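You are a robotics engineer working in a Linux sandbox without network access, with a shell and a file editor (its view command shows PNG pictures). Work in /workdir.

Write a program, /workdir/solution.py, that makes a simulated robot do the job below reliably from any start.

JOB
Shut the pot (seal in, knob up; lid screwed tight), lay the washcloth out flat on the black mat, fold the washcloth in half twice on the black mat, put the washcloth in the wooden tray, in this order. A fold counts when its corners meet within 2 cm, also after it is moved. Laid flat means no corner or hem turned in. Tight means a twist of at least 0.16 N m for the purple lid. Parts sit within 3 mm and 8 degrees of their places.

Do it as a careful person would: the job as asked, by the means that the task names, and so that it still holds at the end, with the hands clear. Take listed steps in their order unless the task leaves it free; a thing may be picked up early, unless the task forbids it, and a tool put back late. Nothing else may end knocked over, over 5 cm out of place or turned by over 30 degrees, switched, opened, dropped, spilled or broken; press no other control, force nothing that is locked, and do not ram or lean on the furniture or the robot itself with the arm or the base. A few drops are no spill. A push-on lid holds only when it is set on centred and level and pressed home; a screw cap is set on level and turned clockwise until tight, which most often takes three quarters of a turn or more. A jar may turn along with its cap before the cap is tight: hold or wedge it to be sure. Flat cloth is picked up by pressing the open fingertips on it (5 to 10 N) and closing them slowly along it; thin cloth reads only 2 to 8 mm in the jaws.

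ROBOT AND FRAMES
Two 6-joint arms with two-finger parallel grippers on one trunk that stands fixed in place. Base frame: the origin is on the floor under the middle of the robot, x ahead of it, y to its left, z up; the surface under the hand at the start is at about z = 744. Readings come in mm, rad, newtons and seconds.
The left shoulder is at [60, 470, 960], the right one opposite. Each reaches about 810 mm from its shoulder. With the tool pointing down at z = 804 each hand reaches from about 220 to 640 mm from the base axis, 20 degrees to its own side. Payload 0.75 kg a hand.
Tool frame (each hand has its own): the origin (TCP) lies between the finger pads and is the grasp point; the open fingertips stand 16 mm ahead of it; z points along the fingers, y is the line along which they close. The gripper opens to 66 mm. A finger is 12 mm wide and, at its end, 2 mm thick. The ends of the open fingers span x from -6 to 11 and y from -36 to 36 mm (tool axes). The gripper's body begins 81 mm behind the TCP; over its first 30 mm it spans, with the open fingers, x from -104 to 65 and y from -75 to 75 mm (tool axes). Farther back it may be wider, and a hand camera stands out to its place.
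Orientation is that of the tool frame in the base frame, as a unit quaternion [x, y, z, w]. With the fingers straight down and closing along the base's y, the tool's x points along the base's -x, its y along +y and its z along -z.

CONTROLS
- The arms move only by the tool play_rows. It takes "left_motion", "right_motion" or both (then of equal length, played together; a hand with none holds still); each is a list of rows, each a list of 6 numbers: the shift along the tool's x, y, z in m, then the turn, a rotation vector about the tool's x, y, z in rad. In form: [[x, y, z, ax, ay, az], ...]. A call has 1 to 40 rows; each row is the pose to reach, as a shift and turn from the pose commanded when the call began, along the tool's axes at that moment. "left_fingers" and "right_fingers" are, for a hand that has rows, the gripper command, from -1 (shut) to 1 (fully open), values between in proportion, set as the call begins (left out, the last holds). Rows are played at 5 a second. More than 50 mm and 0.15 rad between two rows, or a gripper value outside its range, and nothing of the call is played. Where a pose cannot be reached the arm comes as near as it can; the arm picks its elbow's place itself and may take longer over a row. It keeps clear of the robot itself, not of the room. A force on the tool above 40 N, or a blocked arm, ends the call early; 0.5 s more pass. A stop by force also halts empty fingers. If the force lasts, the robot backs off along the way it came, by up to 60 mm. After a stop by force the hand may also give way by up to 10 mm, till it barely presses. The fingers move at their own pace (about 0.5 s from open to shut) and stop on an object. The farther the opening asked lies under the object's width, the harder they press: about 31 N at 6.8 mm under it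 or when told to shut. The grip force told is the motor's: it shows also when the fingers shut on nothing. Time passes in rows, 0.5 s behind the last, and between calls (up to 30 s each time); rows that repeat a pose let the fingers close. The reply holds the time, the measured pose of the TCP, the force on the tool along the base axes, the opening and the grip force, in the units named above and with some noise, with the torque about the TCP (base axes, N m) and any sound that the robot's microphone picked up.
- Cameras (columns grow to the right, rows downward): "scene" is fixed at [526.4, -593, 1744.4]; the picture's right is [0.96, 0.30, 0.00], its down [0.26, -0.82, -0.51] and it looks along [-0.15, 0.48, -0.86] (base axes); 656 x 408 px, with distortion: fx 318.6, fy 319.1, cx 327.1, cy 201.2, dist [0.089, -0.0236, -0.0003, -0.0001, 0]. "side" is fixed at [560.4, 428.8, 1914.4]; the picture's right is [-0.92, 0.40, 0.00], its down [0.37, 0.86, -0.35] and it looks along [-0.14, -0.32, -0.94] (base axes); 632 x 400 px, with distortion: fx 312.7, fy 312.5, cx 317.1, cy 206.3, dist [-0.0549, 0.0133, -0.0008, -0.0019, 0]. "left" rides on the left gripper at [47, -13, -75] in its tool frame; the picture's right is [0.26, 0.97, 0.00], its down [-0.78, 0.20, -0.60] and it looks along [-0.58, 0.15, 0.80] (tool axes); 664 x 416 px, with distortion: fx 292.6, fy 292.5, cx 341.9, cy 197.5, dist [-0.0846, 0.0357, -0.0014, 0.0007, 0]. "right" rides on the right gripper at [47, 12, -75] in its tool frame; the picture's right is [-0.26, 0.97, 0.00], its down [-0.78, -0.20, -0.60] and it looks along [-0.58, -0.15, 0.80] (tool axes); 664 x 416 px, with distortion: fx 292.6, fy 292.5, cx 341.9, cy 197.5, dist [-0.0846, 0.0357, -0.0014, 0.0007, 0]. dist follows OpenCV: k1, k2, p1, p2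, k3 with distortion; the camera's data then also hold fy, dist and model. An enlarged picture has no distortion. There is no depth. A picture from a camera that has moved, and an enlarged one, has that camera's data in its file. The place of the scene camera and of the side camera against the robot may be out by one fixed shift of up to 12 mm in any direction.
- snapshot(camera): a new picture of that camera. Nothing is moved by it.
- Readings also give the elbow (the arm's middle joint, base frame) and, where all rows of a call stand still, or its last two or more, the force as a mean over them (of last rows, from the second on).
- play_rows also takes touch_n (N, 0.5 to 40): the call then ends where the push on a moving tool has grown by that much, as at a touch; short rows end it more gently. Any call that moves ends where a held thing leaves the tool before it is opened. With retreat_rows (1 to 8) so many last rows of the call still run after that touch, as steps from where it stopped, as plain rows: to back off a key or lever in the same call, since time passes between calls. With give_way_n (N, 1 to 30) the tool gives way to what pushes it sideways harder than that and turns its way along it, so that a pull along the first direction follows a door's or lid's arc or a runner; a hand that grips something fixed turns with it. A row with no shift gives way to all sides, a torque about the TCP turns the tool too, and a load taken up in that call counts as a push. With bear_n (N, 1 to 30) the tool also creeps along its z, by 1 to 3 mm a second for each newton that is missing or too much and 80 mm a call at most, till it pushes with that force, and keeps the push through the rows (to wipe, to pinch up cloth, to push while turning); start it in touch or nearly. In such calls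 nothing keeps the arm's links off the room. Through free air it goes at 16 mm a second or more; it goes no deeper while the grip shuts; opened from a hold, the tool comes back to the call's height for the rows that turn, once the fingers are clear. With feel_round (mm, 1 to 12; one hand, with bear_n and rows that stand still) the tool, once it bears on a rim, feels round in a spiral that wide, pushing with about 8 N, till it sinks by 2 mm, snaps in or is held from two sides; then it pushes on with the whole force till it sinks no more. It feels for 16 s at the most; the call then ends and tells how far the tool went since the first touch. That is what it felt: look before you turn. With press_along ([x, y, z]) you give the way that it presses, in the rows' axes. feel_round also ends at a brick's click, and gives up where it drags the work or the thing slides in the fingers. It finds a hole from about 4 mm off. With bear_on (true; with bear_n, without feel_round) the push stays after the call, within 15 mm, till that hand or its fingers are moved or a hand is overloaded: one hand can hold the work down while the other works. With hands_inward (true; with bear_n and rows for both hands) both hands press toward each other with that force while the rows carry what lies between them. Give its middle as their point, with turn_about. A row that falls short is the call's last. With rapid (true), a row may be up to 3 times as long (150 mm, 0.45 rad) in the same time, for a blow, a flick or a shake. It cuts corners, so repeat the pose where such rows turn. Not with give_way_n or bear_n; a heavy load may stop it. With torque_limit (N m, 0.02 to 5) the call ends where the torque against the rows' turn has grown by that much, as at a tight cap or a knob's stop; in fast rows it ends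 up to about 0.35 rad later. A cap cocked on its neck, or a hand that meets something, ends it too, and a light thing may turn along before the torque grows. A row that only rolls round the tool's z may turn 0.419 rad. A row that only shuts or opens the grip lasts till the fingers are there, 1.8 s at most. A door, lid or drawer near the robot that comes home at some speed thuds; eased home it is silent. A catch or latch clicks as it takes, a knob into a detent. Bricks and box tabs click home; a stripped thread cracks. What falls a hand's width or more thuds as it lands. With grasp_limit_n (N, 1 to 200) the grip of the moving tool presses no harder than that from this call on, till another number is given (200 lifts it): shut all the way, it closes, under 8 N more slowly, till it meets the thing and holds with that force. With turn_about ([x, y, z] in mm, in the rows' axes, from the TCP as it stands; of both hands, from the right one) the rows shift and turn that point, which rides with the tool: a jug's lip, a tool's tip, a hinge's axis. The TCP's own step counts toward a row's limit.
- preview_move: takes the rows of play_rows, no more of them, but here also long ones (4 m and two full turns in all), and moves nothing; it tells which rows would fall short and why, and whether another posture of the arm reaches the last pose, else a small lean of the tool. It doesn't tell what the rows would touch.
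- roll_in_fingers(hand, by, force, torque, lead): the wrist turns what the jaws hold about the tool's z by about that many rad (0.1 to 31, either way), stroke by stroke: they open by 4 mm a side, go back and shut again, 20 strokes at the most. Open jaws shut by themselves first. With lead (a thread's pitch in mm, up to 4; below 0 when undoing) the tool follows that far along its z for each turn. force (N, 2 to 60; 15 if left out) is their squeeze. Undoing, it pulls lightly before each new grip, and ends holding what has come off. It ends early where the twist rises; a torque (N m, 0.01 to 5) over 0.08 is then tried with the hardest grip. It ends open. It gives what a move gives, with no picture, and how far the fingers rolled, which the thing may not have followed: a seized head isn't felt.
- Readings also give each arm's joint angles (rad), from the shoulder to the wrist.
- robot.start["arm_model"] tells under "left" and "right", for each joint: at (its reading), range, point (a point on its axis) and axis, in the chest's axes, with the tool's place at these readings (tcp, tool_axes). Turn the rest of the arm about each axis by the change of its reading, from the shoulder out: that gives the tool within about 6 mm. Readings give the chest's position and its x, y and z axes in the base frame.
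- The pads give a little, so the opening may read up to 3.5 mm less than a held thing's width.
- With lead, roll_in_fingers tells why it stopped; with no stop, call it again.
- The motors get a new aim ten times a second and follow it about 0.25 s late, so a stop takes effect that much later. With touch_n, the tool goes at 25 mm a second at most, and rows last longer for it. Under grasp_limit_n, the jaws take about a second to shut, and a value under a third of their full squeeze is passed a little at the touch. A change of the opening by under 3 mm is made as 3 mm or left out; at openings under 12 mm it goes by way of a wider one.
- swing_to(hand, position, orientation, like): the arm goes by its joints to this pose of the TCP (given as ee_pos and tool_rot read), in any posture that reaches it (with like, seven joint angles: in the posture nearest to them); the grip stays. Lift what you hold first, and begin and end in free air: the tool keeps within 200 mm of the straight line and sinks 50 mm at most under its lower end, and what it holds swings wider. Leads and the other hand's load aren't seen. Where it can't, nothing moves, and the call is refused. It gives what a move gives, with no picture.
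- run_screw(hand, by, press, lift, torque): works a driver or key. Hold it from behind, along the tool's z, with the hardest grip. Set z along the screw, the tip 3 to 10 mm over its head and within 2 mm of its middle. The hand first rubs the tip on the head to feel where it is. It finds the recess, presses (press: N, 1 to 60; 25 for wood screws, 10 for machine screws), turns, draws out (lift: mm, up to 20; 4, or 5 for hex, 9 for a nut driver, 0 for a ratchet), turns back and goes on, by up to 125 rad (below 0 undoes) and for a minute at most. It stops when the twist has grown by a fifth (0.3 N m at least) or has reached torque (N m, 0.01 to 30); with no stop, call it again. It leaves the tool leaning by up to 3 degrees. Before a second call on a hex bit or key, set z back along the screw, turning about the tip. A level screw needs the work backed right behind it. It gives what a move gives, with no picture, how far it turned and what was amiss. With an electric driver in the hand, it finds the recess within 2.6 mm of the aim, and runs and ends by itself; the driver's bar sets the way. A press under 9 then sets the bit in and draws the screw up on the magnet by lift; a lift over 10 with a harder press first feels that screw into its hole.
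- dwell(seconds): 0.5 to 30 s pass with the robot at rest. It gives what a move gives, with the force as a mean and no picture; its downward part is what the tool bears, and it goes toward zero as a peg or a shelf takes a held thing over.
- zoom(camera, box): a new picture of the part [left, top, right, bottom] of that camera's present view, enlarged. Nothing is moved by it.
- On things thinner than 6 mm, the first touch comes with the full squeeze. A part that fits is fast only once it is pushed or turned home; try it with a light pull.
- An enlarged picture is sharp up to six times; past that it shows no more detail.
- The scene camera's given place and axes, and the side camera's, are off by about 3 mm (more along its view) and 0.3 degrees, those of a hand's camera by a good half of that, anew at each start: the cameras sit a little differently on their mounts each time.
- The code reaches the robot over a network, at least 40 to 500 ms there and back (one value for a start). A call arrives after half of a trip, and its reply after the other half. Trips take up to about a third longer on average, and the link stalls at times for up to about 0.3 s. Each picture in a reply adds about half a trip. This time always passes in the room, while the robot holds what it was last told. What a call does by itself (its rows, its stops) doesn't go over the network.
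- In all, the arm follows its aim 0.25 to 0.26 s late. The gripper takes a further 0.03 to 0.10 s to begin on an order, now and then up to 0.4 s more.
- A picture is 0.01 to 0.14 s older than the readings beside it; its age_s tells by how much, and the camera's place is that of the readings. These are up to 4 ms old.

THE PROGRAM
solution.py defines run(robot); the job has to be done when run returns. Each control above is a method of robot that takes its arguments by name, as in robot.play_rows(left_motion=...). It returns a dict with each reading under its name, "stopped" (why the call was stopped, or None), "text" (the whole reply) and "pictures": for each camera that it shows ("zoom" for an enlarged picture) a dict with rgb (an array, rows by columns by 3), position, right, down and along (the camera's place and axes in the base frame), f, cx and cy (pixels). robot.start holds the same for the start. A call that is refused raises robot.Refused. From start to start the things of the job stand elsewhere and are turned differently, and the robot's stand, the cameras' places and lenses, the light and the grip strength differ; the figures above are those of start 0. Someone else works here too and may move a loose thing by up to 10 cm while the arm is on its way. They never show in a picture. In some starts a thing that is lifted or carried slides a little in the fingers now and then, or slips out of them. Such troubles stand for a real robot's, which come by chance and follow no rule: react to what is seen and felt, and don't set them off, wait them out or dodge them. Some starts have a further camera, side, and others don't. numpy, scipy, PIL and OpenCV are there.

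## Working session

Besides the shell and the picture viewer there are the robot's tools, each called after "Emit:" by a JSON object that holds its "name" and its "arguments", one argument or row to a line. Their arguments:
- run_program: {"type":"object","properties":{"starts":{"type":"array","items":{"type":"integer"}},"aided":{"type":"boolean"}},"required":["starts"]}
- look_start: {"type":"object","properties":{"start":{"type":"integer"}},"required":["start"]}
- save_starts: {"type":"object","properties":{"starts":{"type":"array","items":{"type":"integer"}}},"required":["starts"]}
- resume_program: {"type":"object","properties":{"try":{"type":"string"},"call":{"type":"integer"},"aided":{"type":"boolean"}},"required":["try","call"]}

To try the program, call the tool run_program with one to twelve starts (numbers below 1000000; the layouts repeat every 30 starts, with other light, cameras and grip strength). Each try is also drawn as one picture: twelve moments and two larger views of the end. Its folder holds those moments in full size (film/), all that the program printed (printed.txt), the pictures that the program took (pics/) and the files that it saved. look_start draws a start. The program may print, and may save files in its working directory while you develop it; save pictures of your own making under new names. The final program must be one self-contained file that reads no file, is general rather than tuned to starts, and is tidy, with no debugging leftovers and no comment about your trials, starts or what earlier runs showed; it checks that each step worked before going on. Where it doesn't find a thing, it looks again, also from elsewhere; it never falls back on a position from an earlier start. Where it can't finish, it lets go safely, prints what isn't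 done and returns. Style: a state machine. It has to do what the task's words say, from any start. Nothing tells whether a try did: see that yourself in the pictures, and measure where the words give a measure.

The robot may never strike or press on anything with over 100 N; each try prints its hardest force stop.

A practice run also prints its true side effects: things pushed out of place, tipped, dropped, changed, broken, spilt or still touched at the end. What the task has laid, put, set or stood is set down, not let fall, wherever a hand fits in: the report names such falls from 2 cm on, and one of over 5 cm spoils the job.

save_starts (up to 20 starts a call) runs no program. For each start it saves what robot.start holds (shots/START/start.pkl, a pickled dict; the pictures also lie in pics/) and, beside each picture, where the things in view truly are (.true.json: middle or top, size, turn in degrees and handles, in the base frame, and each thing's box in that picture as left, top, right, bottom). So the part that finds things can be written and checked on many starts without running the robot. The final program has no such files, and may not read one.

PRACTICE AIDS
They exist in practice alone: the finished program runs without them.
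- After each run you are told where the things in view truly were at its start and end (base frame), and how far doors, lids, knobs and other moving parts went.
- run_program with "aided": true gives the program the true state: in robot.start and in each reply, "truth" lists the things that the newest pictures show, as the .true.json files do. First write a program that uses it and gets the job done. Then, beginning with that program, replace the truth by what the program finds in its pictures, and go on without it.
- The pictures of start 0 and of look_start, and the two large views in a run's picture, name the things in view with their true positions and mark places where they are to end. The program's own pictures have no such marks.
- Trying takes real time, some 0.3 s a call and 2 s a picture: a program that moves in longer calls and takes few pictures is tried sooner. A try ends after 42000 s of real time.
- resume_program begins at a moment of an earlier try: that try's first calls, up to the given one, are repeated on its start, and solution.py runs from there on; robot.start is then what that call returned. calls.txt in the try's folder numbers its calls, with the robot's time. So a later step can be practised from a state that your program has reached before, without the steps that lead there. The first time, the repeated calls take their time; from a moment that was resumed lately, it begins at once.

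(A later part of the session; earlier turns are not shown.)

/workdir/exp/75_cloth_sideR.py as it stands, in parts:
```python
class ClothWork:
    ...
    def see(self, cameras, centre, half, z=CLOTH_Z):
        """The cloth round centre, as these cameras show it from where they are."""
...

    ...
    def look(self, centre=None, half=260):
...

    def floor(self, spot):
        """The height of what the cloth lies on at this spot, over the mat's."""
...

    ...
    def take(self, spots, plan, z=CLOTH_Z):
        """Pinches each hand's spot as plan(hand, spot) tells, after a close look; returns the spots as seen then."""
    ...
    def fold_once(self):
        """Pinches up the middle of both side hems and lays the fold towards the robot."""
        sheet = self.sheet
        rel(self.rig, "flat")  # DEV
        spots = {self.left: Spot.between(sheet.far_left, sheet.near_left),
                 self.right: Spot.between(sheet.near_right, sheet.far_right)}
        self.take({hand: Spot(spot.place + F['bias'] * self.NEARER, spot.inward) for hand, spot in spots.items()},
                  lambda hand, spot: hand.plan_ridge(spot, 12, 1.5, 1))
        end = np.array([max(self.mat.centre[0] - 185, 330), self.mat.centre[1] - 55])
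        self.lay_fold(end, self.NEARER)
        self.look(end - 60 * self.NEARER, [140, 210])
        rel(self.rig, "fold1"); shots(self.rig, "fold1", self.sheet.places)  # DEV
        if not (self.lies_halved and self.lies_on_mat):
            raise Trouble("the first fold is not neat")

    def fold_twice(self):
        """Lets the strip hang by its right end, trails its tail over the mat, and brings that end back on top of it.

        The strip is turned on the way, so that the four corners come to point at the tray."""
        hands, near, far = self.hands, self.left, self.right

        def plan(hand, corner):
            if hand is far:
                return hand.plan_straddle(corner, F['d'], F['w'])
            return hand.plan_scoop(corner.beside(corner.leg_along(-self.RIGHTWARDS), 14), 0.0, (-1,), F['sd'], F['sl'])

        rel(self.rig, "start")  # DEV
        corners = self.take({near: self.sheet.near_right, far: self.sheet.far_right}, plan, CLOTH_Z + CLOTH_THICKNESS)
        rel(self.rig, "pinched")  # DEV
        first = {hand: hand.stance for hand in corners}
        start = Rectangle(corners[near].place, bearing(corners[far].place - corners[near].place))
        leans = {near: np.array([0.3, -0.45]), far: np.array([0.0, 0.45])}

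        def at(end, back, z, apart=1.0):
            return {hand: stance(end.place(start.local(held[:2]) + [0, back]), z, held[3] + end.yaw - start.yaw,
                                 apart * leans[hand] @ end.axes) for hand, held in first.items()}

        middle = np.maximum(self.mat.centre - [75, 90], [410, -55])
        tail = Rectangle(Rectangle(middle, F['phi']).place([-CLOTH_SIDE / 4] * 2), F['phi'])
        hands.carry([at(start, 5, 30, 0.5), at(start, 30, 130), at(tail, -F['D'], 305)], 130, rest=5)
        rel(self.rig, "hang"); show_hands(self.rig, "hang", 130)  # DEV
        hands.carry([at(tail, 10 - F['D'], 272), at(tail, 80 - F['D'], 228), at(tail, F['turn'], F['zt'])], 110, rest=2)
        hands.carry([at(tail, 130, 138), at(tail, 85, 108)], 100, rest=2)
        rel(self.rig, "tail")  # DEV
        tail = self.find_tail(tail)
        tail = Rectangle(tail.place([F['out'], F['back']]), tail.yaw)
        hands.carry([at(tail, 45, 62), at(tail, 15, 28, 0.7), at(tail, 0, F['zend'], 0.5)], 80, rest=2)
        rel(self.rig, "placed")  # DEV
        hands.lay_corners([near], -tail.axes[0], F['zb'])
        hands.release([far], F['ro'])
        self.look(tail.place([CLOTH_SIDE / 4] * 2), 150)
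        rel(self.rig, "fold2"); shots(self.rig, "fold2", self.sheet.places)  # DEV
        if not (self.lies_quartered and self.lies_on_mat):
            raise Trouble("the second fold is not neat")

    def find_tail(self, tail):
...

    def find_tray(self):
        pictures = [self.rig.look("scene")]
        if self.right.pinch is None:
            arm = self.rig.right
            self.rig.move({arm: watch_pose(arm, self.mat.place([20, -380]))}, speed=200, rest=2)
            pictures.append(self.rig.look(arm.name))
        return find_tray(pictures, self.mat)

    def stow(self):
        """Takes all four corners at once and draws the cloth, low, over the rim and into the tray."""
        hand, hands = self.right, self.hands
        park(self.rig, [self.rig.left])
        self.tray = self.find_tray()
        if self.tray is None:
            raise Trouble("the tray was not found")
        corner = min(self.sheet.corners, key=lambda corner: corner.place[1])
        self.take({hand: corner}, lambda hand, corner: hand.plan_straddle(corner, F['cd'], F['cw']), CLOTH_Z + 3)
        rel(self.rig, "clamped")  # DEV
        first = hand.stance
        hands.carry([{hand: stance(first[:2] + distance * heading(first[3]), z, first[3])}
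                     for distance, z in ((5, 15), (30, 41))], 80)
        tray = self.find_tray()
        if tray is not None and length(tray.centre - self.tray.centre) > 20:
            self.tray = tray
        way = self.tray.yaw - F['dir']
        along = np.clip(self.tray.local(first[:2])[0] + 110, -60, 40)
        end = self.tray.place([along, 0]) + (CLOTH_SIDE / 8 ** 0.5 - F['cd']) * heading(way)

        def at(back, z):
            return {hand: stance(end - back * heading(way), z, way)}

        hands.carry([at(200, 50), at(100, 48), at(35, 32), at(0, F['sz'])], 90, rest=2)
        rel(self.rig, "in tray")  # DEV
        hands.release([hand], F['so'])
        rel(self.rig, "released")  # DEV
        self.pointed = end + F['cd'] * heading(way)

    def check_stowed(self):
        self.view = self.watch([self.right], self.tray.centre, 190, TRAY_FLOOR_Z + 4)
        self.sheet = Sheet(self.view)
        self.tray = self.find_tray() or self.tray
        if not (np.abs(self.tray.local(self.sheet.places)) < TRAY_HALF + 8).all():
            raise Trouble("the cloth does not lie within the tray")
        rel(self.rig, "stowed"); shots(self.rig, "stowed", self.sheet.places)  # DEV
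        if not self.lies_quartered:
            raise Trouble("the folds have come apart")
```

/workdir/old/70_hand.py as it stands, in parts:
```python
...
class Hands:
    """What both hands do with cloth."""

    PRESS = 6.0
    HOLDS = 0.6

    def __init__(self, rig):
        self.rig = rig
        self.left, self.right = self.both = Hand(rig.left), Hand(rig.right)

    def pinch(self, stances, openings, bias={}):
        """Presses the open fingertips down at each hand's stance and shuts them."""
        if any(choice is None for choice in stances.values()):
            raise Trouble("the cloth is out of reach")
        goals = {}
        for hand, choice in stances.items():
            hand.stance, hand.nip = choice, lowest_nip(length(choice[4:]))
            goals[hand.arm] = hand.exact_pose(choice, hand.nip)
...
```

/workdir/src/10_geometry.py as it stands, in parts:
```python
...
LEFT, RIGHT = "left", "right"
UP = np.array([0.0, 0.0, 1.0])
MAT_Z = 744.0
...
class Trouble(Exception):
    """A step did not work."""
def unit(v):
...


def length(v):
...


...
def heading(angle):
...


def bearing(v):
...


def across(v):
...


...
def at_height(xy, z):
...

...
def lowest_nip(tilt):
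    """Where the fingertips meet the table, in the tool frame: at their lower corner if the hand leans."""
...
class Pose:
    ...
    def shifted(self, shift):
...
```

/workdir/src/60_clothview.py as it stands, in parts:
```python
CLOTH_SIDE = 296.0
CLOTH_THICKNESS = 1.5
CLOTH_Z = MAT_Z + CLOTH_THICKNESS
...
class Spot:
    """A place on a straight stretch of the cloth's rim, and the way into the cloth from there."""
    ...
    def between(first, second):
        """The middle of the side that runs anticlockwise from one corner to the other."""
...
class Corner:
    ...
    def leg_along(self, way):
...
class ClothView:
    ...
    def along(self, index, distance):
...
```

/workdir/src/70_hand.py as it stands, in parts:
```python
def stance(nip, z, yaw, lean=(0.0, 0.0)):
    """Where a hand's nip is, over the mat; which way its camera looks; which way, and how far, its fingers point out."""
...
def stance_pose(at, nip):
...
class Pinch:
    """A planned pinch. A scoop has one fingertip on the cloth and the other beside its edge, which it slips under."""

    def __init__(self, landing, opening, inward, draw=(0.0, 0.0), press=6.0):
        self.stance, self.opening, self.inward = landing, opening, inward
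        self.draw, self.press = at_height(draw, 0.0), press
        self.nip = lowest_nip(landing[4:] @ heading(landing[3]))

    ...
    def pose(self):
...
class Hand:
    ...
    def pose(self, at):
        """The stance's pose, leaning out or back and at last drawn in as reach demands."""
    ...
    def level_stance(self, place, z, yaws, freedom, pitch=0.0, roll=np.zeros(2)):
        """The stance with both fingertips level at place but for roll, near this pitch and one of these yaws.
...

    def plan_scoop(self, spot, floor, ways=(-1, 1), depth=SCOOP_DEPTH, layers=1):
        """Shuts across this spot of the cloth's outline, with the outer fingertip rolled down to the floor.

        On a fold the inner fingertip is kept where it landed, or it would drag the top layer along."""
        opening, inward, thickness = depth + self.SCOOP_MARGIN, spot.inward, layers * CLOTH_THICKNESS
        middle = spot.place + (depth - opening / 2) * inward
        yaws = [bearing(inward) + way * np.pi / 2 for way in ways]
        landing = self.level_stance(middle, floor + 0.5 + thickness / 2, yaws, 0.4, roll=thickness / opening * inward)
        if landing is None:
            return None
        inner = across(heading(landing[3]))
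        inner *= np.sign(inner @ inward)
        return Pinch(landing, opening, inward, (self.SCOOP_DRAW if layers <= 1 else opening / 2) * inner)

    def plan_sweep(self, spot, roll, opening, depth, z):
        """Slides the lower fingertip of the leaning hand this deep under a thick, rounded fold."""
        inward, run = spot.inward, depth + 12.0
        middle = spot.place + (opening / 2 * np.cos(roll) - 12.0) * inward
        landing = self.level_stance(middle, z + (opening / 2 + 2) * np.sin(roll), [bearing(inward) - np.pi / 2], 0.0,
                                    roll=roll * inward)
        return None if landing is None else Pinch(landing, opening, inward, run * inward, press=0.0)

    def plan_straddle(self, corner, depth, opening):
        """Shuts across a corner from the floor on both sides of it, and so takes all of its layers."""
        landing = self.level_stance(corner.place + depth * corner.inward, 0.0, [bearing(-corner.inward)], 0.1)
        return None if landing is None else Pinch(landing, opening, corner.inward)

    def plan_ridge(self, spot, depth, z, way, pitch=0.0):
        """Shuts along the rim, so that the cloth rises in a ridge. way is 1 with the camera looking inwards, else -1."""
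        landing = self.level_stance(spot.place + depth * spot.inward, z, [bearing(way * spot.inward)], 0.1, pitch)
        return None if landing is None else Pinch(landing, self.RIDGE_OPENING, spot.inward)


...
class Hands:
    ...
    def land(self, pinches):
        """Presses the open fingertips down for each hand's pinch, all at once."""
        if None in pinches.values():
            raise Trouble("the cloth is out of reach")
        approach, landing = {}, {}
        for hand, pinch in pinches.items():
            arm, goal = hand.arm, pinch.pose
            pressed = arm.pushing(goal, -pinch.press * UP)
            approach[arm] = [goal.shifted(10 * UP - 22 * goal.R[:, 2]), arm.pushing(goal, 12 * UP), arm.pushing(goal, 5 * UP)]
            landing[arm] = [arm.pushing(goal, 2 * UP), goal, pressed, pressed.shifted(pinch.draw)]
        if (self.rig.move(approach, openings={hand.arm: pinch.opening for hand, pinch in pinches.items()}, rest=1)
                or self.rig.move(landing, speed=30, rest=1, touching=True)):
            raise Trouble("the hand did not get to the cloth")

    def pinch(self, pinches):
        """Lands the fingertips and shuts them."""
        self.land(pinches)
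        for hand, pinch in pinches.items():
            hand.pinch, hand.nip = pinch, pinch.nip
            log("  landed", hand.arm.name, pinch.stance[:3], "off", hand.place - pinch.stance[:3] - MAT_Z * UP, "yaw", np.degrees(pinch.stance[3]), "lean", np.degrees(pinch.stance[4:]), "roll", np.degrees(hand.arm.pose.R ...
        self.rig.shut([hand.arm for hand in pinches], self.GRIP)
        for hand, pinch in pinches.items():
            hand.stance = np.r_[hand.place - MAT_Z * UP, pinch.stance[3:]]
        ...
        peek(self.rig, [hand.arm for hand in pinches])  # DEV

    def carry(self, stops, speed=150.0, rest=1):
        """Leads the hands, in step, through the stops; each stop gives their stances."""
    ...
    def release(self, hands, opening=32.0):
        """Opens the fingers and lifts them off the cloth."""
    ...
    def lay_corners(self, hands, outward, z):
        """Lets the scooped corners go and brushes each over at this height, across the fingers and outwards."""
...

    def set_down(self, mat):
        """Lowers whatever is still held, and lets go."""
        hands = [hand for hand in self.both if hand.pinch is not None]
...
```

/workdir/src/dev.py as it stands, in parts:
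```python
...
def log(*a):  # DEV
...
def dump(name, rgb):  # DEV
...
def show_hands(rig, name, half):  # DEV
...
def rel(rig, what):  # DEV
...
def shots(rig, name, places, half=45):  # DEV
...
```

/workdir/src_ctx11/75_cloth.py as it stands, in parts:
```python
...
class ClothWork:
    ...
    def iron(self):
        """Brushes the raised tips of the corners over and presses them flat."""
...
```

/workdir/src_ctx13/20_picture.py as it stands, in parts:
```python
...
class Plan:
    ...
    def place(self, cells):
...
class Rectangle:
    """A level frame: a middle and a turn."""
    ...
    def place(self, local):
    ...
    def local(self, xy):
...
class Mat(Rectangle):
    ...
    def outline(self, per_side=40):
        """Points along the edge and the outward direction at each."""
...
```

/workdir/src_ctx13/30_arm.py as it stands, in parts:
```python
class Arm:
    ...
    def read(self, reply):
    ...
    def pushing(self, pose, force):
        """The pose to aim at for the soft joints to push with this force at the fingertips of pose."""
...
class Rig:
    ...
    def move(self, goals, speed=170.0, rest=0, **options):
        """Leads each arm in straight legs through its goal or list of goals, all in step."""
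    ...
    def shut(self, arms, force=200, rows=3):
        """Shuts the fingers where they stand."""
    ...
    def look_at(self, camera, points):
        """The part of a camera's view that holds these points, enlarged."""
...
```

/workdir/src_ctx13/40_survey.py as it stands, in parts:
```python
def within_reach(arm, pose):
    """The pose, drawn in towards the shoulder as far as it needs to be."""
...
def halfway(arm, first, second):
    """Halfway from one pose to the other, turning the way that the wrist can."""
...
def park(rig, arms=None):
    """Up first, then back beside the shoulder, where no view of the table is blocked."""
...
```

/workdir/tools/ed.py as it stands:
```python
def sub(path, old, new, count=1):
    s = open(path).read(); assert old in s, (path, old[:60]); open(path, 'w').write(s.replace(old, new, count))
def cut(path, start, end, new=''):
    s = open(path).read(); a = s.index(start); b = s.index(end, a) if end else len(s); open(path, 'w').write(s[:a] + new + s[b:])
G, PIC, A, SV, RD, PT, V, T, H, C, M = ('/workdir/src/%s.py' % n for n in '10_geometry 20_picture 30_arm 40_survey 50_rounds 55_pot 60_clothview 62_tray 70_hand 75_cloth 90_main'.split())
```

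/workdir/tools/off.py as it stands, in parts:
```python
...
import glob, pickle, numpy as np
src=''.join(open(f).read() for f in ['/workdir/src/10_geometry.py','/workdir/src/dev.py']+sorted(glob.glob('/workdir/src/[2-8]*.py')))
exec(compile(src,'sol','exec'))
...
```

```bash
cd /workdir && cp -r src src_ctx15 && cat > /tmp/e.py <<'EOF'
from ed import *
cut(H, "    def plan_sweep(", "    def plan_straddle(")
sub(H, '''    def __init__(self, landing, opening, inward, draw=(0.0, 0.0), press=6.0):
        self.stance, self.opening, self.inward = landing, opening, inward
        self.draw, self.press = at_height(draw, 0.0), press
''', '''    PRESS = 6.0

    def __init__(self, landing, opening, inward, draw=(0.0, 0.0), follow=None):
        """The hand draws on its fingertips before it shuts them, and may follow while it shuts them."""
        self.stance, self.opening, self.inward = landing, opening, inward
        self.draw, self.follow = at_height(draw, 0.0), follow
''')
cut(H, "    def plan_scoop(", "    def plan_ridge(", '''    def plan_scoop(self, spot, floor, ways=(-1, 1), depth=SCOOP_DEPTH, layers=1, pitch=0.0, margin=SCOOP_MARGIN):
        """Shuts across this spot of the cloth's outline, with the outer fingertip rolled down to the floor.

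        On a fold the inner fingertip is kept where it landed, or it would drag the top layer along."""
        opening, inward, thickness = depth + margin, spot.inward, layers * CLOTH_THICKNESS
        middle = spot.place + (depth - opening / 2) * inward
        yaws = [bearing(inward) + way * np.pi / 2 for way in ways]
        landing = self.level_stance(middle, floor + 0.5 + thickness / 2, yaws, 0.4, pitch, thickness / opening * inward)
        if landing is None:
            return None
        inner = across(heading(landing[3]))
        inner *= np.sign(inner @ inward)
        if layers > 2:
            return Pinch(landing, opening, inward, F['pre'] * inner, at_height(opening / 2 * inner, 2.0))
        return Pinch(landing, opening, inward, (self.SCOOP_DRAW if layers <= 1 else opening / 2) * inner)

    def plan_straddle(self, corner, depth, opening, skew=0.0):
        """Shuts across a corner from the floor on both sides of it, and so takes all of its layers."""
        landing = self.level_stance(corner.place + depth * corner.inward, 0.0, [bearing(-corner.inward) + skew], 0.1)
        return None if landing is None else Pinch(landing, opening, corner.inward)

''')
sub(H, "-pinch.press * UP)", "-pinch.PRESS * UP)")
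sub(H, '''        self.rig.shut([hand.arm for hand in pinches], self.GRIP)
''', '''        following = {hand.arm: hand.arm.pushing(pinch.pose.shifted(pinch.follow), -pinch.PRESS * UP)
                     for hand, pinch in pinches.items() if pinch.follow is not None}
        if following:
            self.rig.move(following, speed=200, rest=4, openings=dict.fromkeys(following, 0), touching=True,
                          grasp_limit_n=self.GRIP)
        else:
            self.rig.shut([hand.arm for hand in pinches], self.GRIP)
''')
sub(H, '''    def set_down(self, mat):''', '''    def iron(self, hand, start, end, floor):
        """Strokes the cloth flat from start to end with the shut fingertips."""
        at = hand.level_stance(start, floor, [bearing(end - start) + way * np.pi / 2 for way in (-1, 1)], 0.4)
        if at is None:
            raise Trouble("the cloth is out of reach")
        arm, first = hand.arm, stance_pose(at, lowest_nip(at[4:] @ heading(at[3])))
        last = first.shifted(at_height(end - start, 0.0))
        above = within_reach(arm, first.shifted(40 * UP))
        self.rig.move({arm: [halfway(arm, arm.pose, above), above, first.shifted(12 * UP)]}, openings={arm: F['io']}, rest=1)
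        self.rig.move({arm: [first, arm.pushing(first, -F['ip'] * UP), arm.pushing(last, -F['ip'] * UP)]}, speed=30, rest=1, touching=True)
        log("  ironed", hand.place - MAT_Z * UP, arm.force)  # DEV
        self.rig.move({arm: within_reach(arm, last.shifted(50 * UP))}, speed=80)

    def set_down(self, mat):''')
sub(C, "self.mat.centre[1] - 55])", "max(self.mat.centre[1] - 55, 10)])")
cut(C, "    def fold_twice(self):", "    def find_tray(self):", '''    def fold_twice(self):
        """Lets the strip hang by its left end, trails its tail over the mat, and brings that end back on top of it.

        The strip is turned a little on the way, so that the new fold comes to face the tray."""
        hands, far, near = self.hands, self.left, self.right

        def plan(hand, corner):
            if hand is far:
                return hand.plan_straddle(corner, F['d'], F['w'], F['skew'])
            return hand.plan_scoop(corner.beside(corner.leg_along(self.RIGHTWARDS), 14), 0.0, (1,), F['sd'], F['sl'], 0.6)

        rel(self.rig, "start")  # DEV
        corners = self.take({near: self.sheet.near_left, far: self.sheet.far_left}, plan, CLOTH_Z + CLOTH_THICKNESS)
        rel(self.rig, "pinched")  # DEV
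        first = {hand: hand.stance for hand in corners}
        start = Rectangle(corners[near].place, bearing(corners[far].place - corners[near].place))
        leans = {near: np.array([0.3, 0.45]), far: np.array([0.0, -0.45])}

        def at(end, back, z, apart=1.0):
            return {hand: stance(end.place(start.local(held[:2]) + [F['taut'] * (hand is far), -back]), z, held[3] + end.yaw - start.yaw,
                                 apart * leans[hand] @ end.axes) for hand, held in first.items()}

        middle = np.maximum(self.mat.centre - [105, 105], [400, -20])
        tail = Rectangle(Rectangle(middle, F['phi']).place([-CLOTH_SIDE / 4, CLOTH_SIDE / 4]), F['phi'])
        hands.carry([at(start, 5, 30, 0.5), at(start, 30, 130), at(tail, -F['D'], 305)], 130, rest=5)
        rel(self.rig, "hang"); show_hands(self.rig, "hang", 130)  # DEV
        hands.carry([at(tail, 10 - F['D'], 272), at(tail, 80 - F['D'], 228), at(tail, F['turn'], F['zt'])], 110, rest=2)
        hands.carry([at(tail, 130, 138), at(tail, 85, 108)], 100, rest=2)
        rel(self.rig, "tail")  # DEV
        tail = self.find_tail(tail)
        tail = Rectangle(tail.place([F['out'], -F['back']]), tail.yaw)
        hands.carry([at(tail, 45, 62), at(tail, 15, 28, 0.7), at(tail, 0, F['zend'], 0.5)], 80, rest=2)
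        rel(self.rig, "placed")  # DEV
        hands.lay_corners([near], -tail.axes[0], F['zb'])
        hands.release([far], F['ro'])
        self.look(tail.place([CLOTH_SIDE / 4, -CLOTH_SIDE / 4]), 150)
        rel(self.rig, "fold2"); shots(self.rig, "fold2", self.sheet.places)  # DEV
        if not (self.lies_quartered and self.lies_on_mat):
            raise Trouble("the second fold is not neat")
        if F['iron']:
            corner = self.sheet.far_left
            park(self.rig, [near.arm])
            hands.iron(far, corner.place + F['ia'] * corner.inward, corner.place + F['ib'] * corner.inward, F['iz'])
            self.look(self.sheet.middle, 150)
            rel(self.rig, "ironed"); shots(self.rig, "ironed", self.sheet.places)  # DEV

    def find_tail(self, tail):
        """The end of the strip's tail, as the hands see it from under the end that they hold."""
        view = self.see((LEFT, RIGHT), tail.place([74, -20]), 120, CLOTH_Z + CLOTH_THICKNESS)
        corners = [corner for corner in view.corners + view.true_corners
                   if length(corner.place - tail.centre) < 50 and corner.inward @ unit([1, -1] @ tail.axes) > 0.9]
        if not corners:
            return tail
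        corner = max(corners, key=lambda corner: corner.score)
        course = unit(corner.legs[corner.leg_along(tail.axes[0])] + tail.axes[0])
        for reach in (8, 5):
            offsets = view.outline[view.clear] - corner.place
            beside = offsets[(np.abs(offsets @ across(course)) < reach) & (offsets @ course > 0)]
            course = unit(np.linalg.norm(beside, axis=1) @ beside + 5000 * course)
        log("TAIL", len(beside), "off plan", tail.local(corner.place), np.degrees(bearing(course) - tail.yaw), "far", corner.place + 148 * course)  # DEV
        return Rectangle(corner.place, bearing(course))

''')
cut(C, "    def stow(self):", "    def check_stowed(self):", '''    def stow(self):
        """Scoops the middle of the second fold and draws the cloth, low, over the rim and into the tray."""
        hand, hands = self.right, self.hands
        park(self.rig, [self.rig.left])
        self.tray = self.find_tray()
        if self.tray is None:
            raise Trouble("the tray was not found")
        spot = self.take({hand: Spot.between(self.sheet.near_right, self.sheet.far_right)},
                         lambda hand, spot: hand.plan_scoop(spot, 0.0, (-1,), F['cd'], 3, margin=F['cm']), CLOTH_Z + 3)[hand]
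        rel(self.rig, "clamped")  # DEV
        first = hand.stance
        hands.carry([{hand: first + np.r_[-distance * spot.inward, z, 0, 0, 0]} for distance, z in ((5, 15), (40, 36))], 80)
        tray = self.find_tray()
        if tray is not None and length(tray.centre - self.tray.centre) > 20:
            self.tray = tray
        end = self.tray.place([np.clip(self.tray.local(first[:2])[0], -55, 55), F['cd'] - CLOTH_SIDE / 4 - 4])

        def at(back, z):
            return {hand: stance(end + back * self.tray.axes[1], z, self.tray.yaw)}

        hands.carry([at(210, 45), at(110, 45), at(35, 35), at(0, F['sz'])], 90, rest=2)
        rel(self.rig, "in tray")  # DEV
        hands.release([hand], F['so'])

''')
import re
s=open('/workdir/src/dev.py').read()
s=re.sub(r"PARAMS = \{\}; F = dict\(.*\)  # DEV", "PARAMS = {}; F = dict(d=13, w=52, skew=-0.15, cd=17, cm=8, pre=5, bias=2.5, sd=16, sl=1.3, phi=0.25, D=105, turn=150, zt=160, back=-3, out=4, zend=10, zb=8, ro=18, sz=12, so=24, taut=0, iron=1, io=0, ip=4, ia=30, ib=-3, iz=5)  # DEV", s)
open('/workdir/src/dev.py','w').write(s)
EOF
PYTHONPATH=tools python3 /tmp/e.py && grep -n "class Rectangle" -A22 src/20_picture.py; cat exp/z2.py
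```

```text
88:class Rectangle:
89-    """A level frame: a middle and a turn."""
90-
91-    def __init__(self, centre, yaw=0.0):
92-        self.centre = np.asarray(centre, float)
93-        self.yaw = float(yaw)
94-        self.axes = np.array([heading(yaw), across(heading(yaw))])
95-
96-    def place(self, local):
97-        return self.centre + np.asarray(local, float) @ self.axes
98-
99-    def local(self, xy):
100-        return (np.asarray(xy, float)[..., :2] - self.centre) @ self.axes.T
101-
102-
103-class Mat(Rectangle):
104-    def holds(self, xy, margin=0.0):
105-        return bool((np.abs(self.local(xy)) < MAT_HALF - margin).all())
106-
107-    def outline(self, per_side=40):
108-        """Points along the edge and the outward direction at each."""
109-        along = np.linspace(-0.96, 0.96, per_side)[:, None]
110-        normals = np.array([[1.0, 0], [-1, 0], [0, 1], [0, -1]])
def experiment(job):
    self = job.cloth
    if self.sheet.sides.min() > 200: self.fold_once(); ck(job, 'fold_twice')
    if self.sheet.sides.max() > 200:
        try: self.fold_twice()
        except Trouble as t: log('TROUBLE', t); job.let_go()
        ck(job, 'stow')
    if F.get('stow', 1) and self.sheet.sides.max() < 200: self.stow(); self.check_stowed()
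```

```bash
cd /workdir && ./mk 'peek=1' exp/z2.py
```

```text
(no output)
```

Emit:
{"name": "resume_program", "arguments": {
  "try": "121_start24",
  "call": 110,
  "aided": true
}}

```text
start 24: the program ran to its end; ended at 241 s after 62 calls; force stops 0; side effects: none; picture: runs/142_start24/film.png
truly, at the start (base frame, mm): body butter pot middle [332.0, 393.0, 766.0], turned -32.0 degrees; white seal middle [302.0, 480.0, 746.0], turned 97.0 degrees; purple lid middle [416.0, 602.0, 750.0], turned 58.0 degrees; washcloth middle [567.0, 470.0, 764.0], its own corners [[575.0, 477.0, 741.0], [606.0, 374.0, 748.0], [503.0, 510.0, 741.0], [573.0, 600.0, 745.0]], 23% lying open; black mat top [490.0, 100.0, 744.0], turned -90.0 degrees; cloth tray top [522.0, -302.0, 746.0], turned -96.0 degrees
truly, at the end (base frame, mm): body butter pot middle [332.0, 393.0, 766.0], turned -32.0 degrees; white seal middle [302.0, 480.0, 746.0], turned 97.0 degrees; purple lid middle [416.0, 602.0, 750.0], turned 58.0 degrees; washcloth middle [463.0, -295.0, 751.0], its own corners [[530.0, -224.0, 749.0], [491.0, -213.0, 747.0], [562.0, -280.0, 757.0], [573.0, -244.0, 747.0]], 31% lying open; black mat top [490.0, 100.0, 744.0], turned -90.0 degrees; cloth tray top [522.0, -302.0, 746.0], turned -96.0 degrees; wooden tray middle [522.0, -302.0, 754.0], turned -96.0 degrees
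EXC
```

```bash
cd /workdir && X='carried' W=220 ./lg 142 | tail -60; rm -f viz/a.png; python3 tools/flow.py 1 runs/142*/d*_{hang,fold2,ironed,stowed,peek}.jpg
```

```text
== runs/142_start24/
[110 170s] resumed (np.float64(0.20000000000004547), '/workdir/runs/121_start24/ck_110_fold_twice.pkl')
[111 170s] REL start BR [458,-103,9] TR-BR [-3,1,-8] BL [464,191,10] TL-BL [-1,2,-9]
[113 174s] cloth [[455, -102, 1], [458, -103, 9], [464, 191, 10], [463, 193, 1]] open 0.52 top 12.0 pairs 9 all 296
[113 174s]   close look right [322.6 195.2] [-1.3  2.6] err [-141.9    4.6]
[114 174s]   close look left [465.  194.1] [ 0.2 -0.9] err [2. 0.]
[116 178s]   landed right [325.4 183.6   1.5] off [1.6 4.1 1.1] yaw 87.42 lean [ 6.8 39.8] roll 3.95 [-5.9 -9.1  9. ]
[116 178s]   landed left [456.3 183.8   0. ] off [1.1 0.9 1.5] yaw 38.18 lean [0. 0.] roll -0.15 [-1.7  2.  10.9]
[117 180s]   shut right 2.2 moved [7.3 2.3 1.6] roll 4.29 [-5.2 -9.1  8.5]
[117 180s]   shut left 1.1 moved [ 0.7 -2.2  1.3] roll -0.04 [ 1.9 -0.9  9.9]
[119 180s] cloth [[455, -102, 1], [458, -102, 9], [451, 177, 19], [459, 184, 1]] open 0.5 top 19.0 pairs 21 all 286
[120 180s] REL pinched BR [458,-102,9] TR-BR [-3,0,-8] BL [451,177,19] TL-BL [8,7,-18]
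[122 185s] REL hang BR [363,107,13] TR-BR [40,44,17] BL [425,150,300] TL-BL [-3,23,-1]
[126 192s] REL tail BR [361,75,1] TR-BR [57,3,2] BL [470,-41,98] TL-BL [-1,33,3]
[128 192s] cloth [[418, 78, 3], [361, 75, 1], [470, -41, 98], [469, -8, 101]] open 0.32 top 119.0 pairs 57 all 186
[130 195s] REL placed BR [362,75,1] TR-BR [56,3,3] BL [444,47,22] TL-BL [7,31,-6] BL-BR [82,-28,21] ALL 90.3 xy 89.1
[138 207s] cloth [[401, 84, 3], [361, 75, 1], [448, 50, 13], [453, 81, 1]] open 0.31 top 20.0 pairs 41 all 92
[138 207s] sheet [373.5 -14.2] sides [197.8 128.6 160.5 126.3] fill 1.126 gaps [1.6 0.7 2.8 5.5] shown 1.0 turn 10.71 scores [0.0, 0.0, -0.3, 0.0]
[139 207s] REL fold2 BR [361,75,1] TR-BR [40,9,2] BL [448,50,13] TL-BL [5,31,-12] BL-BR [87,-25,12] ALL 92.2 xy 92.2
[143 207s] TROUBLE the second fold is not neat
[148 214s] tray [ 512.7 -303.7] -6.0 1.35
[150 218s]   close look right [390.6 -74.9] [ 0.8 -3.1] err [ -56.8 -128.2]
[152 222s]   landed right [390.3 -73.6   2.8] off [0.7 1.4 1.2] yaw 14.14 lean [-2.5 10. ] roll 10.0 [ -7.7 -11.6  14.7]
[153 223s]   shut right 3.6 moved [4.4 8.3 1.6] roll 10.35 [-2.1 -5.2  8.1]
[154 223s] cloth [[401, 79, 3], [362, 75, 1], [458, 34, 9], [452, 77, 1]] open 0.29 top 27.0 pairs 44 all 105
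[155 223s] REL clamped BR [362,75,1] TR-BR [39,4,2] BL [458,34,9] TL-BL [-6,43,-8]
[157 225s] tray [ 512.7 -303.7] -6.0 1.34
[159 231s] REL in tray BR [481,-213,3] TR-BR [38,-11,2] BL [552,-280,13] TL-BL [11,36,-10] BL-BR [71,-67,10] ALL 98.1 xy 97.6
[164 238s] cloth [[520, -224, 5], [481, -213, 3], [552, -280, 13], [563, -244, 3]] open 0.31 top 23.0 pairs 41 all 98
[164 238s] sheet [ 454.3 -303.4] sides [196.6 125.3 164.  131.8] fill 1.112 gaps [0.3 2.  4.2 8.9] shown 1.0 turn -12.87 scores [0.0, 0.0, -0.2, 0.0]
[167 239s] tray [ 512.7 -303.7] -6.0 1.05
[168 239s] REL stowed BR [481,-213,3] TR-BR [39,-11,2] BL [552,-280,13] TL-BL [11,36,-10] BL-BR [71,-67,10] ALL 98.1 xy 97.6
[172 239s] Traceback (most recent call last):
  File "solution.py", line 246, in dev_run
    if 'experiment' in globals(): return experiment(job)  # DEV
                                         ~~~~~~~~~~^^^^^
  File "solution.py", line 2247, in experiment
    if F.get('stow', 1) and self.sheet.sides.max() < 200: self.stow(); self.check_stowed()
                                                                       ~~~~~~~~~~~~~~~~~^^
  File "solution.py", line 2081, in check_stowed
    raise Trouble("the folds have come apart")
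<run_path>.Trouble: the folds have come apart
[172 239s] real seconds 150.33Traceback (most recent call last):
  File "/workdir/tools/flow.py", line 15, in <module>
    flow(sys.argv[2:],'/workdir/viz/a.png',float(sys.argv[1]))
    ~~~~^^^^^^^^^^^^^^^^^^^^^^^^^^^^^^^^^^^^^^^^^^^^^^^^^^^^^^
  File "/workdir/tools/flow.py", line 5, in flow
    ims=[Image.open(f).convert('RGB') for f in files]
         ~~~~~~~~~~^^^
    fp = builtins.open(filename, "rb")
FileNotFoundError: [Errno 2] No such file or directory: 'runs/142*/d*_ironed.jpg'
```

View /workdir/viz/a.png

```text
The path /workdir/viz/a.png does not exist. Please provide a valid path.
```

```bash
cd /workdir && G='shut\|carried' W=200 ./lg 127 142 | head -50; rm -f viz/a.png; python3 tools/flow.py 1 runs/142*/d1[12]*_{hang,peek}.jpg runs/127*/d*_{hang,peek}.jpg runs/142*/d*fold2.jpg
```

```text
== runs/127_start24/
[117 180s]   shut left 1.4 moved [-0.6 -0.2  1.3] roll 0.12 [ 1.3 -0.6 13.3]
[117 180s]   shut right 2.5 moved [8.2 2.6 1.6] roll 4.42 [-2.5 -3.6  8.3]
[121 185s]   carried right 2.2 [334.3 145.1 303.5] off [ 1.  -3.3 -1.5] yaw 87.42 tilt 51.51
[121 185s]   carried left 1.1 [455.5 150.7 300.8] off [-0.7  0.4 -4.2] yaw 26.72 tilt 25.44
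[124 190s]   carried right 2.2 [ 331.4 -105.7  164.7] off [-2.   0.9  4.7] yaw 87.42 tilt 31.75
[124 190s]   carried left 1.1 [ 456.  -108.4  163. ] off [-0.3 -3.7  3. ] yaw 26.72 tilt 47.34
[128 192s]   carried right 2.2 [334.8 -41.4 107.1] off [ 1.5  0.2 -0.9] yaw 87.42 tilt 30.98
[128 192s]   carried left 1.1 [456.8 -39.2 107.1] off [ 0.5  0.5 -0.9] yaw 26.72 tilt 31.87
[131 196s]   carried right 2.2 [309.3  47.2  11.2] off [1.6 1.4 1.2] yaw 87.42 tilt 15.73
[131 196s]   carried left 1.1 [432.6  38.5  11.4] off [2.3 1.  1.4] yaw 26.72 tilt 13.02
== runs/142_start24/
[117 180s]   shut right 2.2 moved [7.3 2.3 1.6] roll 4.29 [-5.2 -9.1  8.5]
[117 180s]   shut left 1.1 moved [ 0.7 -2.2  1.3] roll -0.04 [ 1.9 -0.9  9.9]
[121 185s]   carried right 2.2 [296.6 140.5 303.8] off [-1.7 -1.8 -1.2] yaw 103.55 tilt 46.57
[121 185s]   carried left 0.7 [417.5 171.  302.2] off [-1.4 -1.7 -2.8] yaw 54.31 tilt 25.4
[124 190s]   carried right 2.2 [ 361.4 -103.7  165.4] off [-0.   1.   5.4] yaw 103.55 tilt 31.87
[124 190s]   carried left 0.7 [483.1 -75.1 160.4] off [ 1.1 -0.8  0.4] yaw 54.31 tilt 41.65
[125 192s]   carried right 2.2 [347.1 -41.4 108.4] off [1.7 0.4 0.4] yaw 103.55 tilt 30.98
[125 192s]   carried left 0.7 [466.  -12.  103.7] off [ 0.1 -0.6 -4.3] yaw 54.31 tilt 26.05
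[129 195s]   carried right 2.2 [329.   46.3  11.1] off [1.5 1.9 1.1] yaw 103.55 tilt 15.77
[129 195s]   carried left 0.7 [449.3  73.6  16.7] off [ 1.2 -1.3  6.7] yaw 54.31 tilt 13.28
[153 223s]   shut right 3.6 moved [4.4 8.3 1.6] roll 10.35 [-2.1 -5.2  8.1]
[156 225s]   carried right 3.2 [ 402.1 -102.    34.3] off [-2.4  2.  -6.1] yaw 14.14 tilt 10.32
[158 231s]   carried right 3.2 [ 452.9 -352.4   17.3] off [1.3 6.2 5.3] yaw -6.0 tilt 1.1
```

View /workdir/viz/a.png

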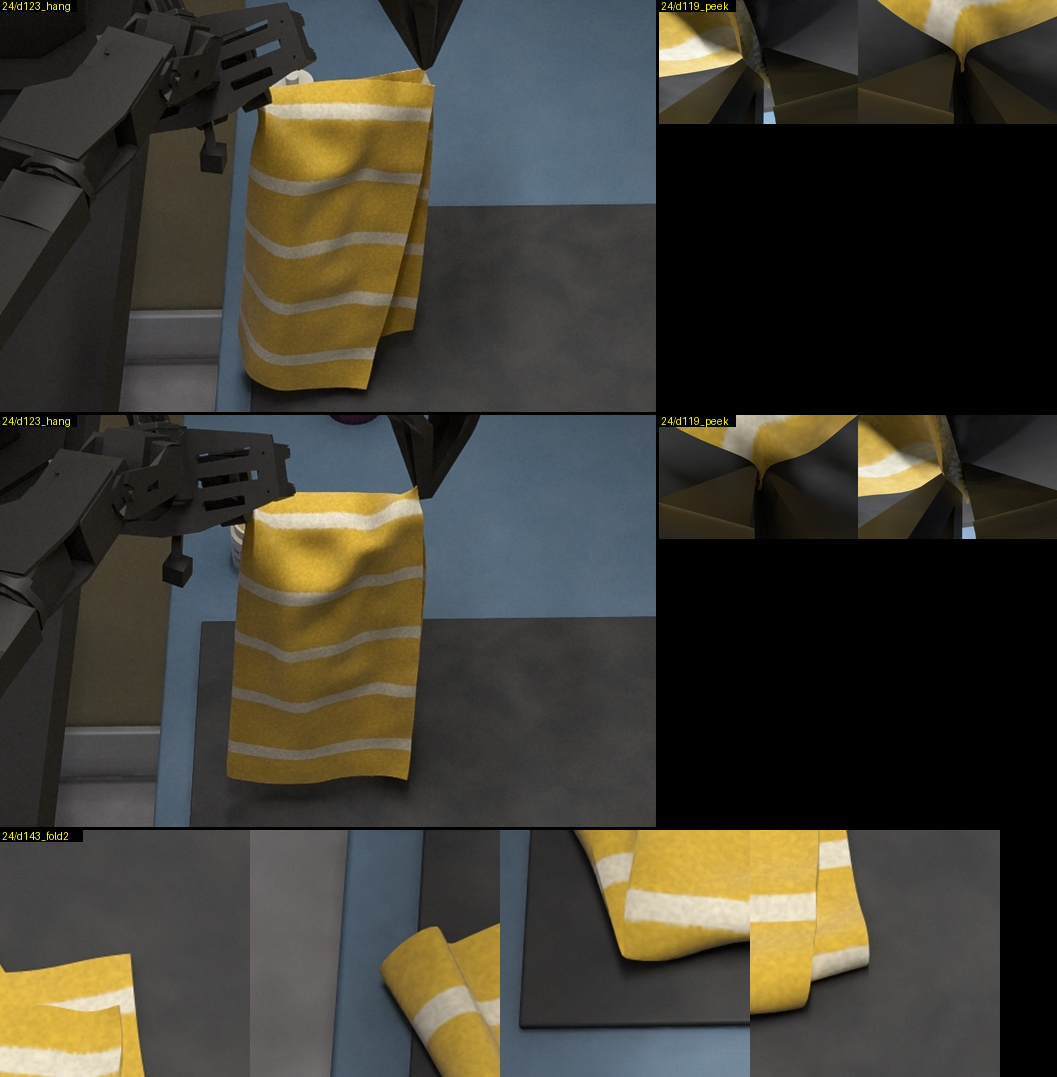

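```bash
cd /workdir && cat > /tmp/e.py <<'EOF'
from ed import *
sub(C, '''            if hand is far:
                return hand.plan_straddle(corner, F['d'], F['w'], F['skew'])
''', '''            if hand is far and F['mode'] != 'straddle':
                spot = corner.beside(corner.leg_along(self.RIGHTWARDS if F['mode'] == 'side' else self.NEARER), F['al'])
                p = hand.plan_scoop(spot, 0.0, (1,), F['fd'], F['fl'], F['fp'], F['fm'])
                inner = unit(p.draw)
                p.draw, p.follow = F['fpre'] * inner, None if F['ff'] is None else F['ff'] * inner + F['fz'] * UP
                return p
            if hand is far:
                return hand.plan_straddle(corner, F['d'], F['w'], F['skew'])
''')
sub(H, '''        following = {hand.arm: hand.arm.pushing(pinch.pose.shifted(pinch.follow), -pinch.PRESS * UP)
                     for hand, pinch in pinches.items() if pinch.follow is not None}
        if following:
''', '''        following = {hand.arm: hand.arm.pushing(pinch.pose, -pinch.PRESS * UP).shifted(pinch.draw if pinch.follow is None else pinch.follow)
                     for hand, pinch in pinches.items()}
        if any(pinch.follow is not None for pinch in pinches.values()):
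''')
sub('/workdir/src/dev.py', "F = dict(", "F = dict(mode='side', al=14, fd=17, fl=2, fp=0.6, fm=8, fpre=5, ff=12.5, fz=1, ")
EOF
PYTHONPATH=tools python3 /tmp/e.py && echo "['143', dict(stow=0), dict(stow=0, mode='end', fp=0, al=16)]" > queue.txt && ./mk 'peek=1,queue=1' exp/z2.py && sed -i "s/^def experiment(job):/F['stow'] = 1\ndef experiment(job):/" exp/z2.py && ./mk 'peek=1,queue=1' exp/z2.py
```

```text
(no output)
```

Emit:
{"name": "resume_program", "arguments": {
  "try": "121_start24",
  "call": 110,
  "aided": true
}}

```text
start 24: the program ran to its end; ended at 208 s after 34 calls; force stops 0; side effects: none; picture: runs/143_start24/film.png
truly, at the start (base frame, mm): body butter pot middle [332.0, 393.0, 766.0], turned -32.0 degrees; white seal middle [302.0, 480.0, 746.0], turned 97.0 degrees; purple lid middle [416.0, 602.0, 750.0], turned 58.0 degrees; washcloth middle [567.0, 470.0, 764.0], its own corners [[575.0, 477.0, 741.0], [606.0, 374.0, 748.0], [503.0, 510.0, 741.0], [573.0, 600.0, 745.0]], 23% lying open; black mat top [490.0, 100.0, 744.0], turned -90.0 degrees; cloth tray top [522.0, -302.0, 746.0], turned -96.0 degrees
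truly, at the end (base frame, mm): body butter pot middle [332.0, 393.0, 766.0], turned -32.0 degrees; white seal middle [302.0, 480.0, 746.0], turned 97.0 degrees; purple lid middle [416.0, 602.0, 750.0], turned 58.0 degrees; washcloth middle [370.0, -16.0, 752.0], its own corners [[281.0, 68.0, 746.0], [458.0, 61.0, 745.0], [465.0, 88.0, 760.0], [299.0, -73.0, 764.0]], 37% lying open; black mat top [490.0, 100.0, 744.0], turned -90.0 degrees; cloth tray top [522.0, -302.0, 746.0], turned -96.0 degrees
```

Emit:
{"name": "resume_program", "arguments": {
  "try": "121_start24",
  "call": 110,
  "aided": true
}}

```text
start 24: the program ran to its end; ended at 208 s after 34 calls; force stops 0; side effects: none; picture: runs/144_start24/film.png
truly, at the start (base frame, mm): body butter pot middle [332.0, 393.0, 766.0], turned -32.0 degrees; white seal middle [302.0, 480.0, 746.0], turned 97.0 degrees; purple lid middle [416.0, 602.0, 750.0], turned 58.0 degrees; washcloth middle [567.0, 470.0, 764.0], its own corners [[575.0, 477.0, 741.0], [606.0, 374.0, 748.0], [503.0, 510.0, 741.0], [573.0, 600.0, 745.0]], 23% lying open; black mat top [490.0, 100.0, 744.0], turned -90.0 degrees; cloth tray top [522.0, -302.0, 746.0], turned -96.0 degrees
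truly, at the end (base frame, mm): body butter pot middle [332.0, 393.0, 766.0], turned -32.0 degrees; white seal middle [302.0, 480.0, 746.0], turned 97.0 degrees; purple lid middle [416.0, 602.0, 750.0], turned 58.0 degrees; washcloth middle [360.0, -6.0, 753.0], its own corners [[313.0, 87.0, 751.0], [406.0, 83.0, 745.0], [464.0, 89.0, 750.0], [305.0, -70.0, 761.0]], 33% lying open; black mat top [490.0, 100.0, 744.0], turned -90.0 degrees; cloth tray top [522.0, -302.0, 746.0], turned -96.0 degrees
```

```bash
cd /workdir && G='REL\|VAR\|landed\|shut\|TAIL\|TROU\|stopped\|Error' W=200 ./lg 143 144;  rm -f viz/a.png; python3 tools/flow.py 0.8 $(ls runs/14[34]*/d*_{hang,peek,fold2,ironed}.jpg 2>/dev/null)
```

```text
== runs/143_start24/
[110 170s] VAR 0 {'stow': 0}
[111 170s] REL start BR [458,-103,9] TR-BR [-3,1,-8] BL [464,191,10] TL-BL [-1,2,-9]
[116 178s]   landed right [325.1 183.2   1.5] off [2.1 3.2 1. ] yaw 87.42 lean [ 6.8 39.8] roll 3.81 [ -6.5 -10.6  10.5]
[116 178s]   landed left [460.1 181.9   2. ] off [-0.4  0.3  1. ] yaw -88.16 lean [ -5.8 -34.6] roll 5.93 [ 8.2 -3.2  2.7]
[117 180s]   shut right 2.2 moved [9.4 0.9 1.6] roll 4.2 [-1.7 -3.4  9.1]
[117 180s]   shut left 1.8 moved [-8.6  0.8  1.3] roll 5.93 [ 7.7 -2.8  3.3]
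[120 180s] REL pinched BR [458,-103,9] TR-BR [-3,1,-8] BL [452,193,13] TL-BL [8,-1,-13]
[143 206s] TROUBLE the second fold is not neat
== runs/144_start24/
[110 170s] VAR 1 {'stow': 0, 'mode': 'end', 'fp': 0, 'al': 16}
[111 170s] REL start BR [458,-103,9] TR-BR [-3,1,-8] BL [464,191,10] TL-BL [-1,2,-9]
[116 179s]   landed right [325.3 182.9   1.5] off [2.5 4.  1. ] yaw 87.42 lean [ 6.8 39.8] roll 4.13 [-3.9 -5.7  9. ]
[116 179s]   landed left [451.2 188.1   2. ] off [ 1.4 -0.3  0.9] yaw 1.71 lean [ 0.2 -6.9] roll 6.34 [-5.9  5.4 14.2]
[117 180s]   shut right 2.5 moved [8.4 2.3 1.8] roll 4.55 [-3.9 -6.6  8.6]
[117 180s]   shut left 1.4 moved [ 2.5 -5.6  1.2] roll 6.47 [-7.8  7.7 11.9]
[120 180s] REL pinched BR [463,-96,8] TR-BR [-8,-6,-7] BL [465,184,13] TL-BL [-2,7,-13]
[122 185s] REL hang BR [393,142,19] TR-BR [-62,1,-18] BL [425,178,311] TL-BL [-195,-22,-125]
[126 192s] REL tail BR [396,83,1] TR-BR [-66,8,4] BL [473,0,109] TL-BL [-179,-65,-86]
[130 195s] REL placed BR [396,83,1] TR-BR [-65,8,4] BL [457,81,27] TL-BL [-163,-143,-2]
[143 206s] TROUBLE the second fold is not neat
```

View /workdir/viz/a.png

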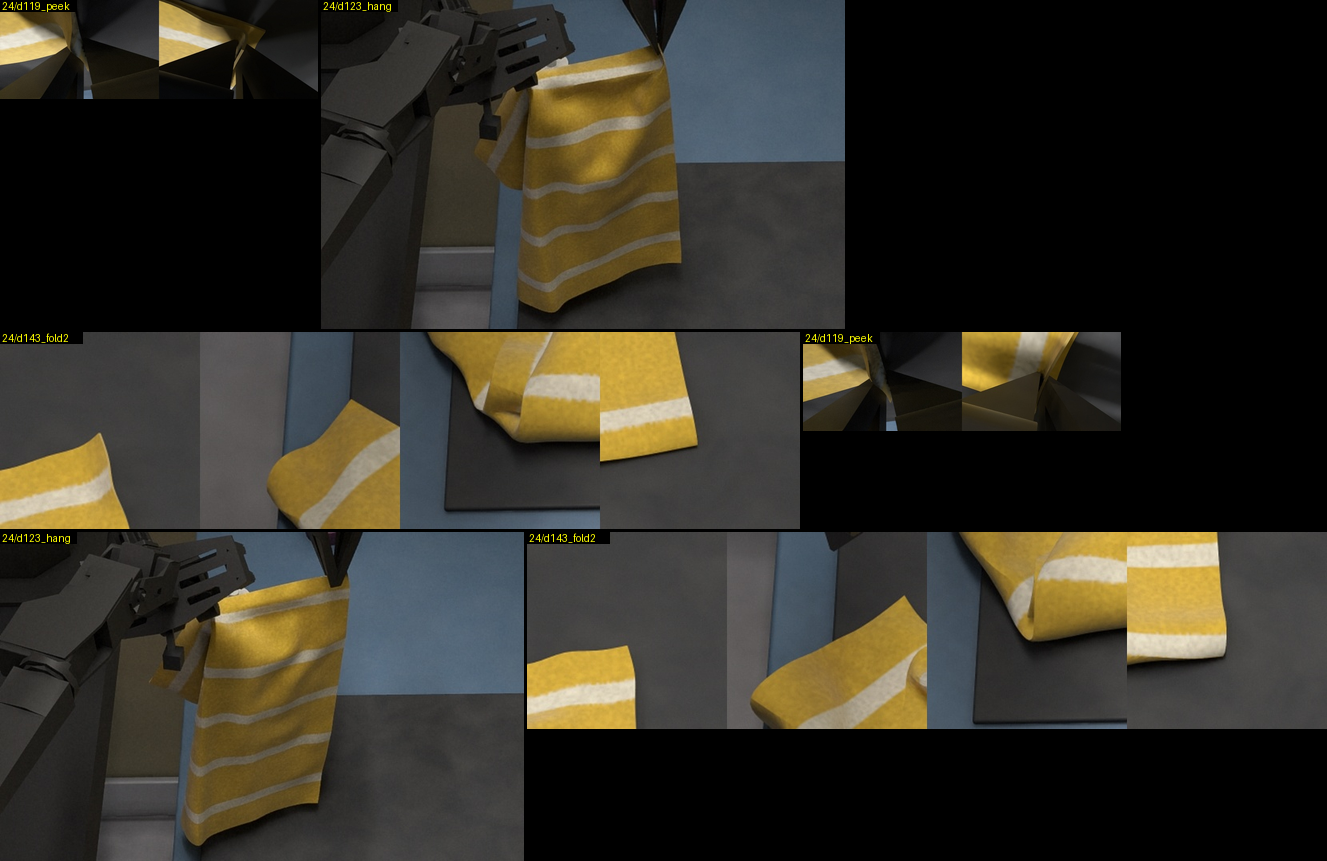

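```bash
cd /workdir && cat > exp/t2.py <<'EOF'
F.update(mode='end', al=16, fp=0, press=6, lift=70)
def experiment(job):
    self = job.cloth; rig = job.rig; hand = self.left; hands = self.hands
    Pinch.PRESS = F['press']
    def plan(hand, corner):
        spot = corner.beside(corner.leg_along(self.RIGHTWARDS if F['mode'] == 'side' else self.NEARER), F['al'])
        p = hand.plan_scoop(spot, 0.0, (1,), F['fd'], F['fl'], F['fp'], F['fm'])
        inner = unit(p.draw)
        p.draw, p.follow = F['fpre'] * inner, None if F['ff'] is None else F['ff'] * inner + F['fz'] * UP
        return p
    rel(rig, 'start')
    self.take({hand: self.sheet.far_left}, plan, CLOTH_Z + 1.5); rel(rig, 'pinched')
    hands.carry([{hand: hand.stance + [-10, -20, F['lift'], 0, 0, 0]}], 100, rest=2); rel(rig, 'lifted')
    box = np.array([hand.place + [a * 50, b * 50, z] for a in (-1, 1) for b in (-1, 1) for z in (-80, 10)]); dump('lift', rig.look_at('scene', box).rgb)
EOF
echo "['145', dict(fl=3.5, fz=0), dict(fl=5, fz=0), dict(fl=4, fd=22, fm=6, fpre=8, ff=18, fz=0, press=10)]" > queue.txt && ./mk 'peek=1,queue=1' exp/t2.py
```

```text
(no output)
```

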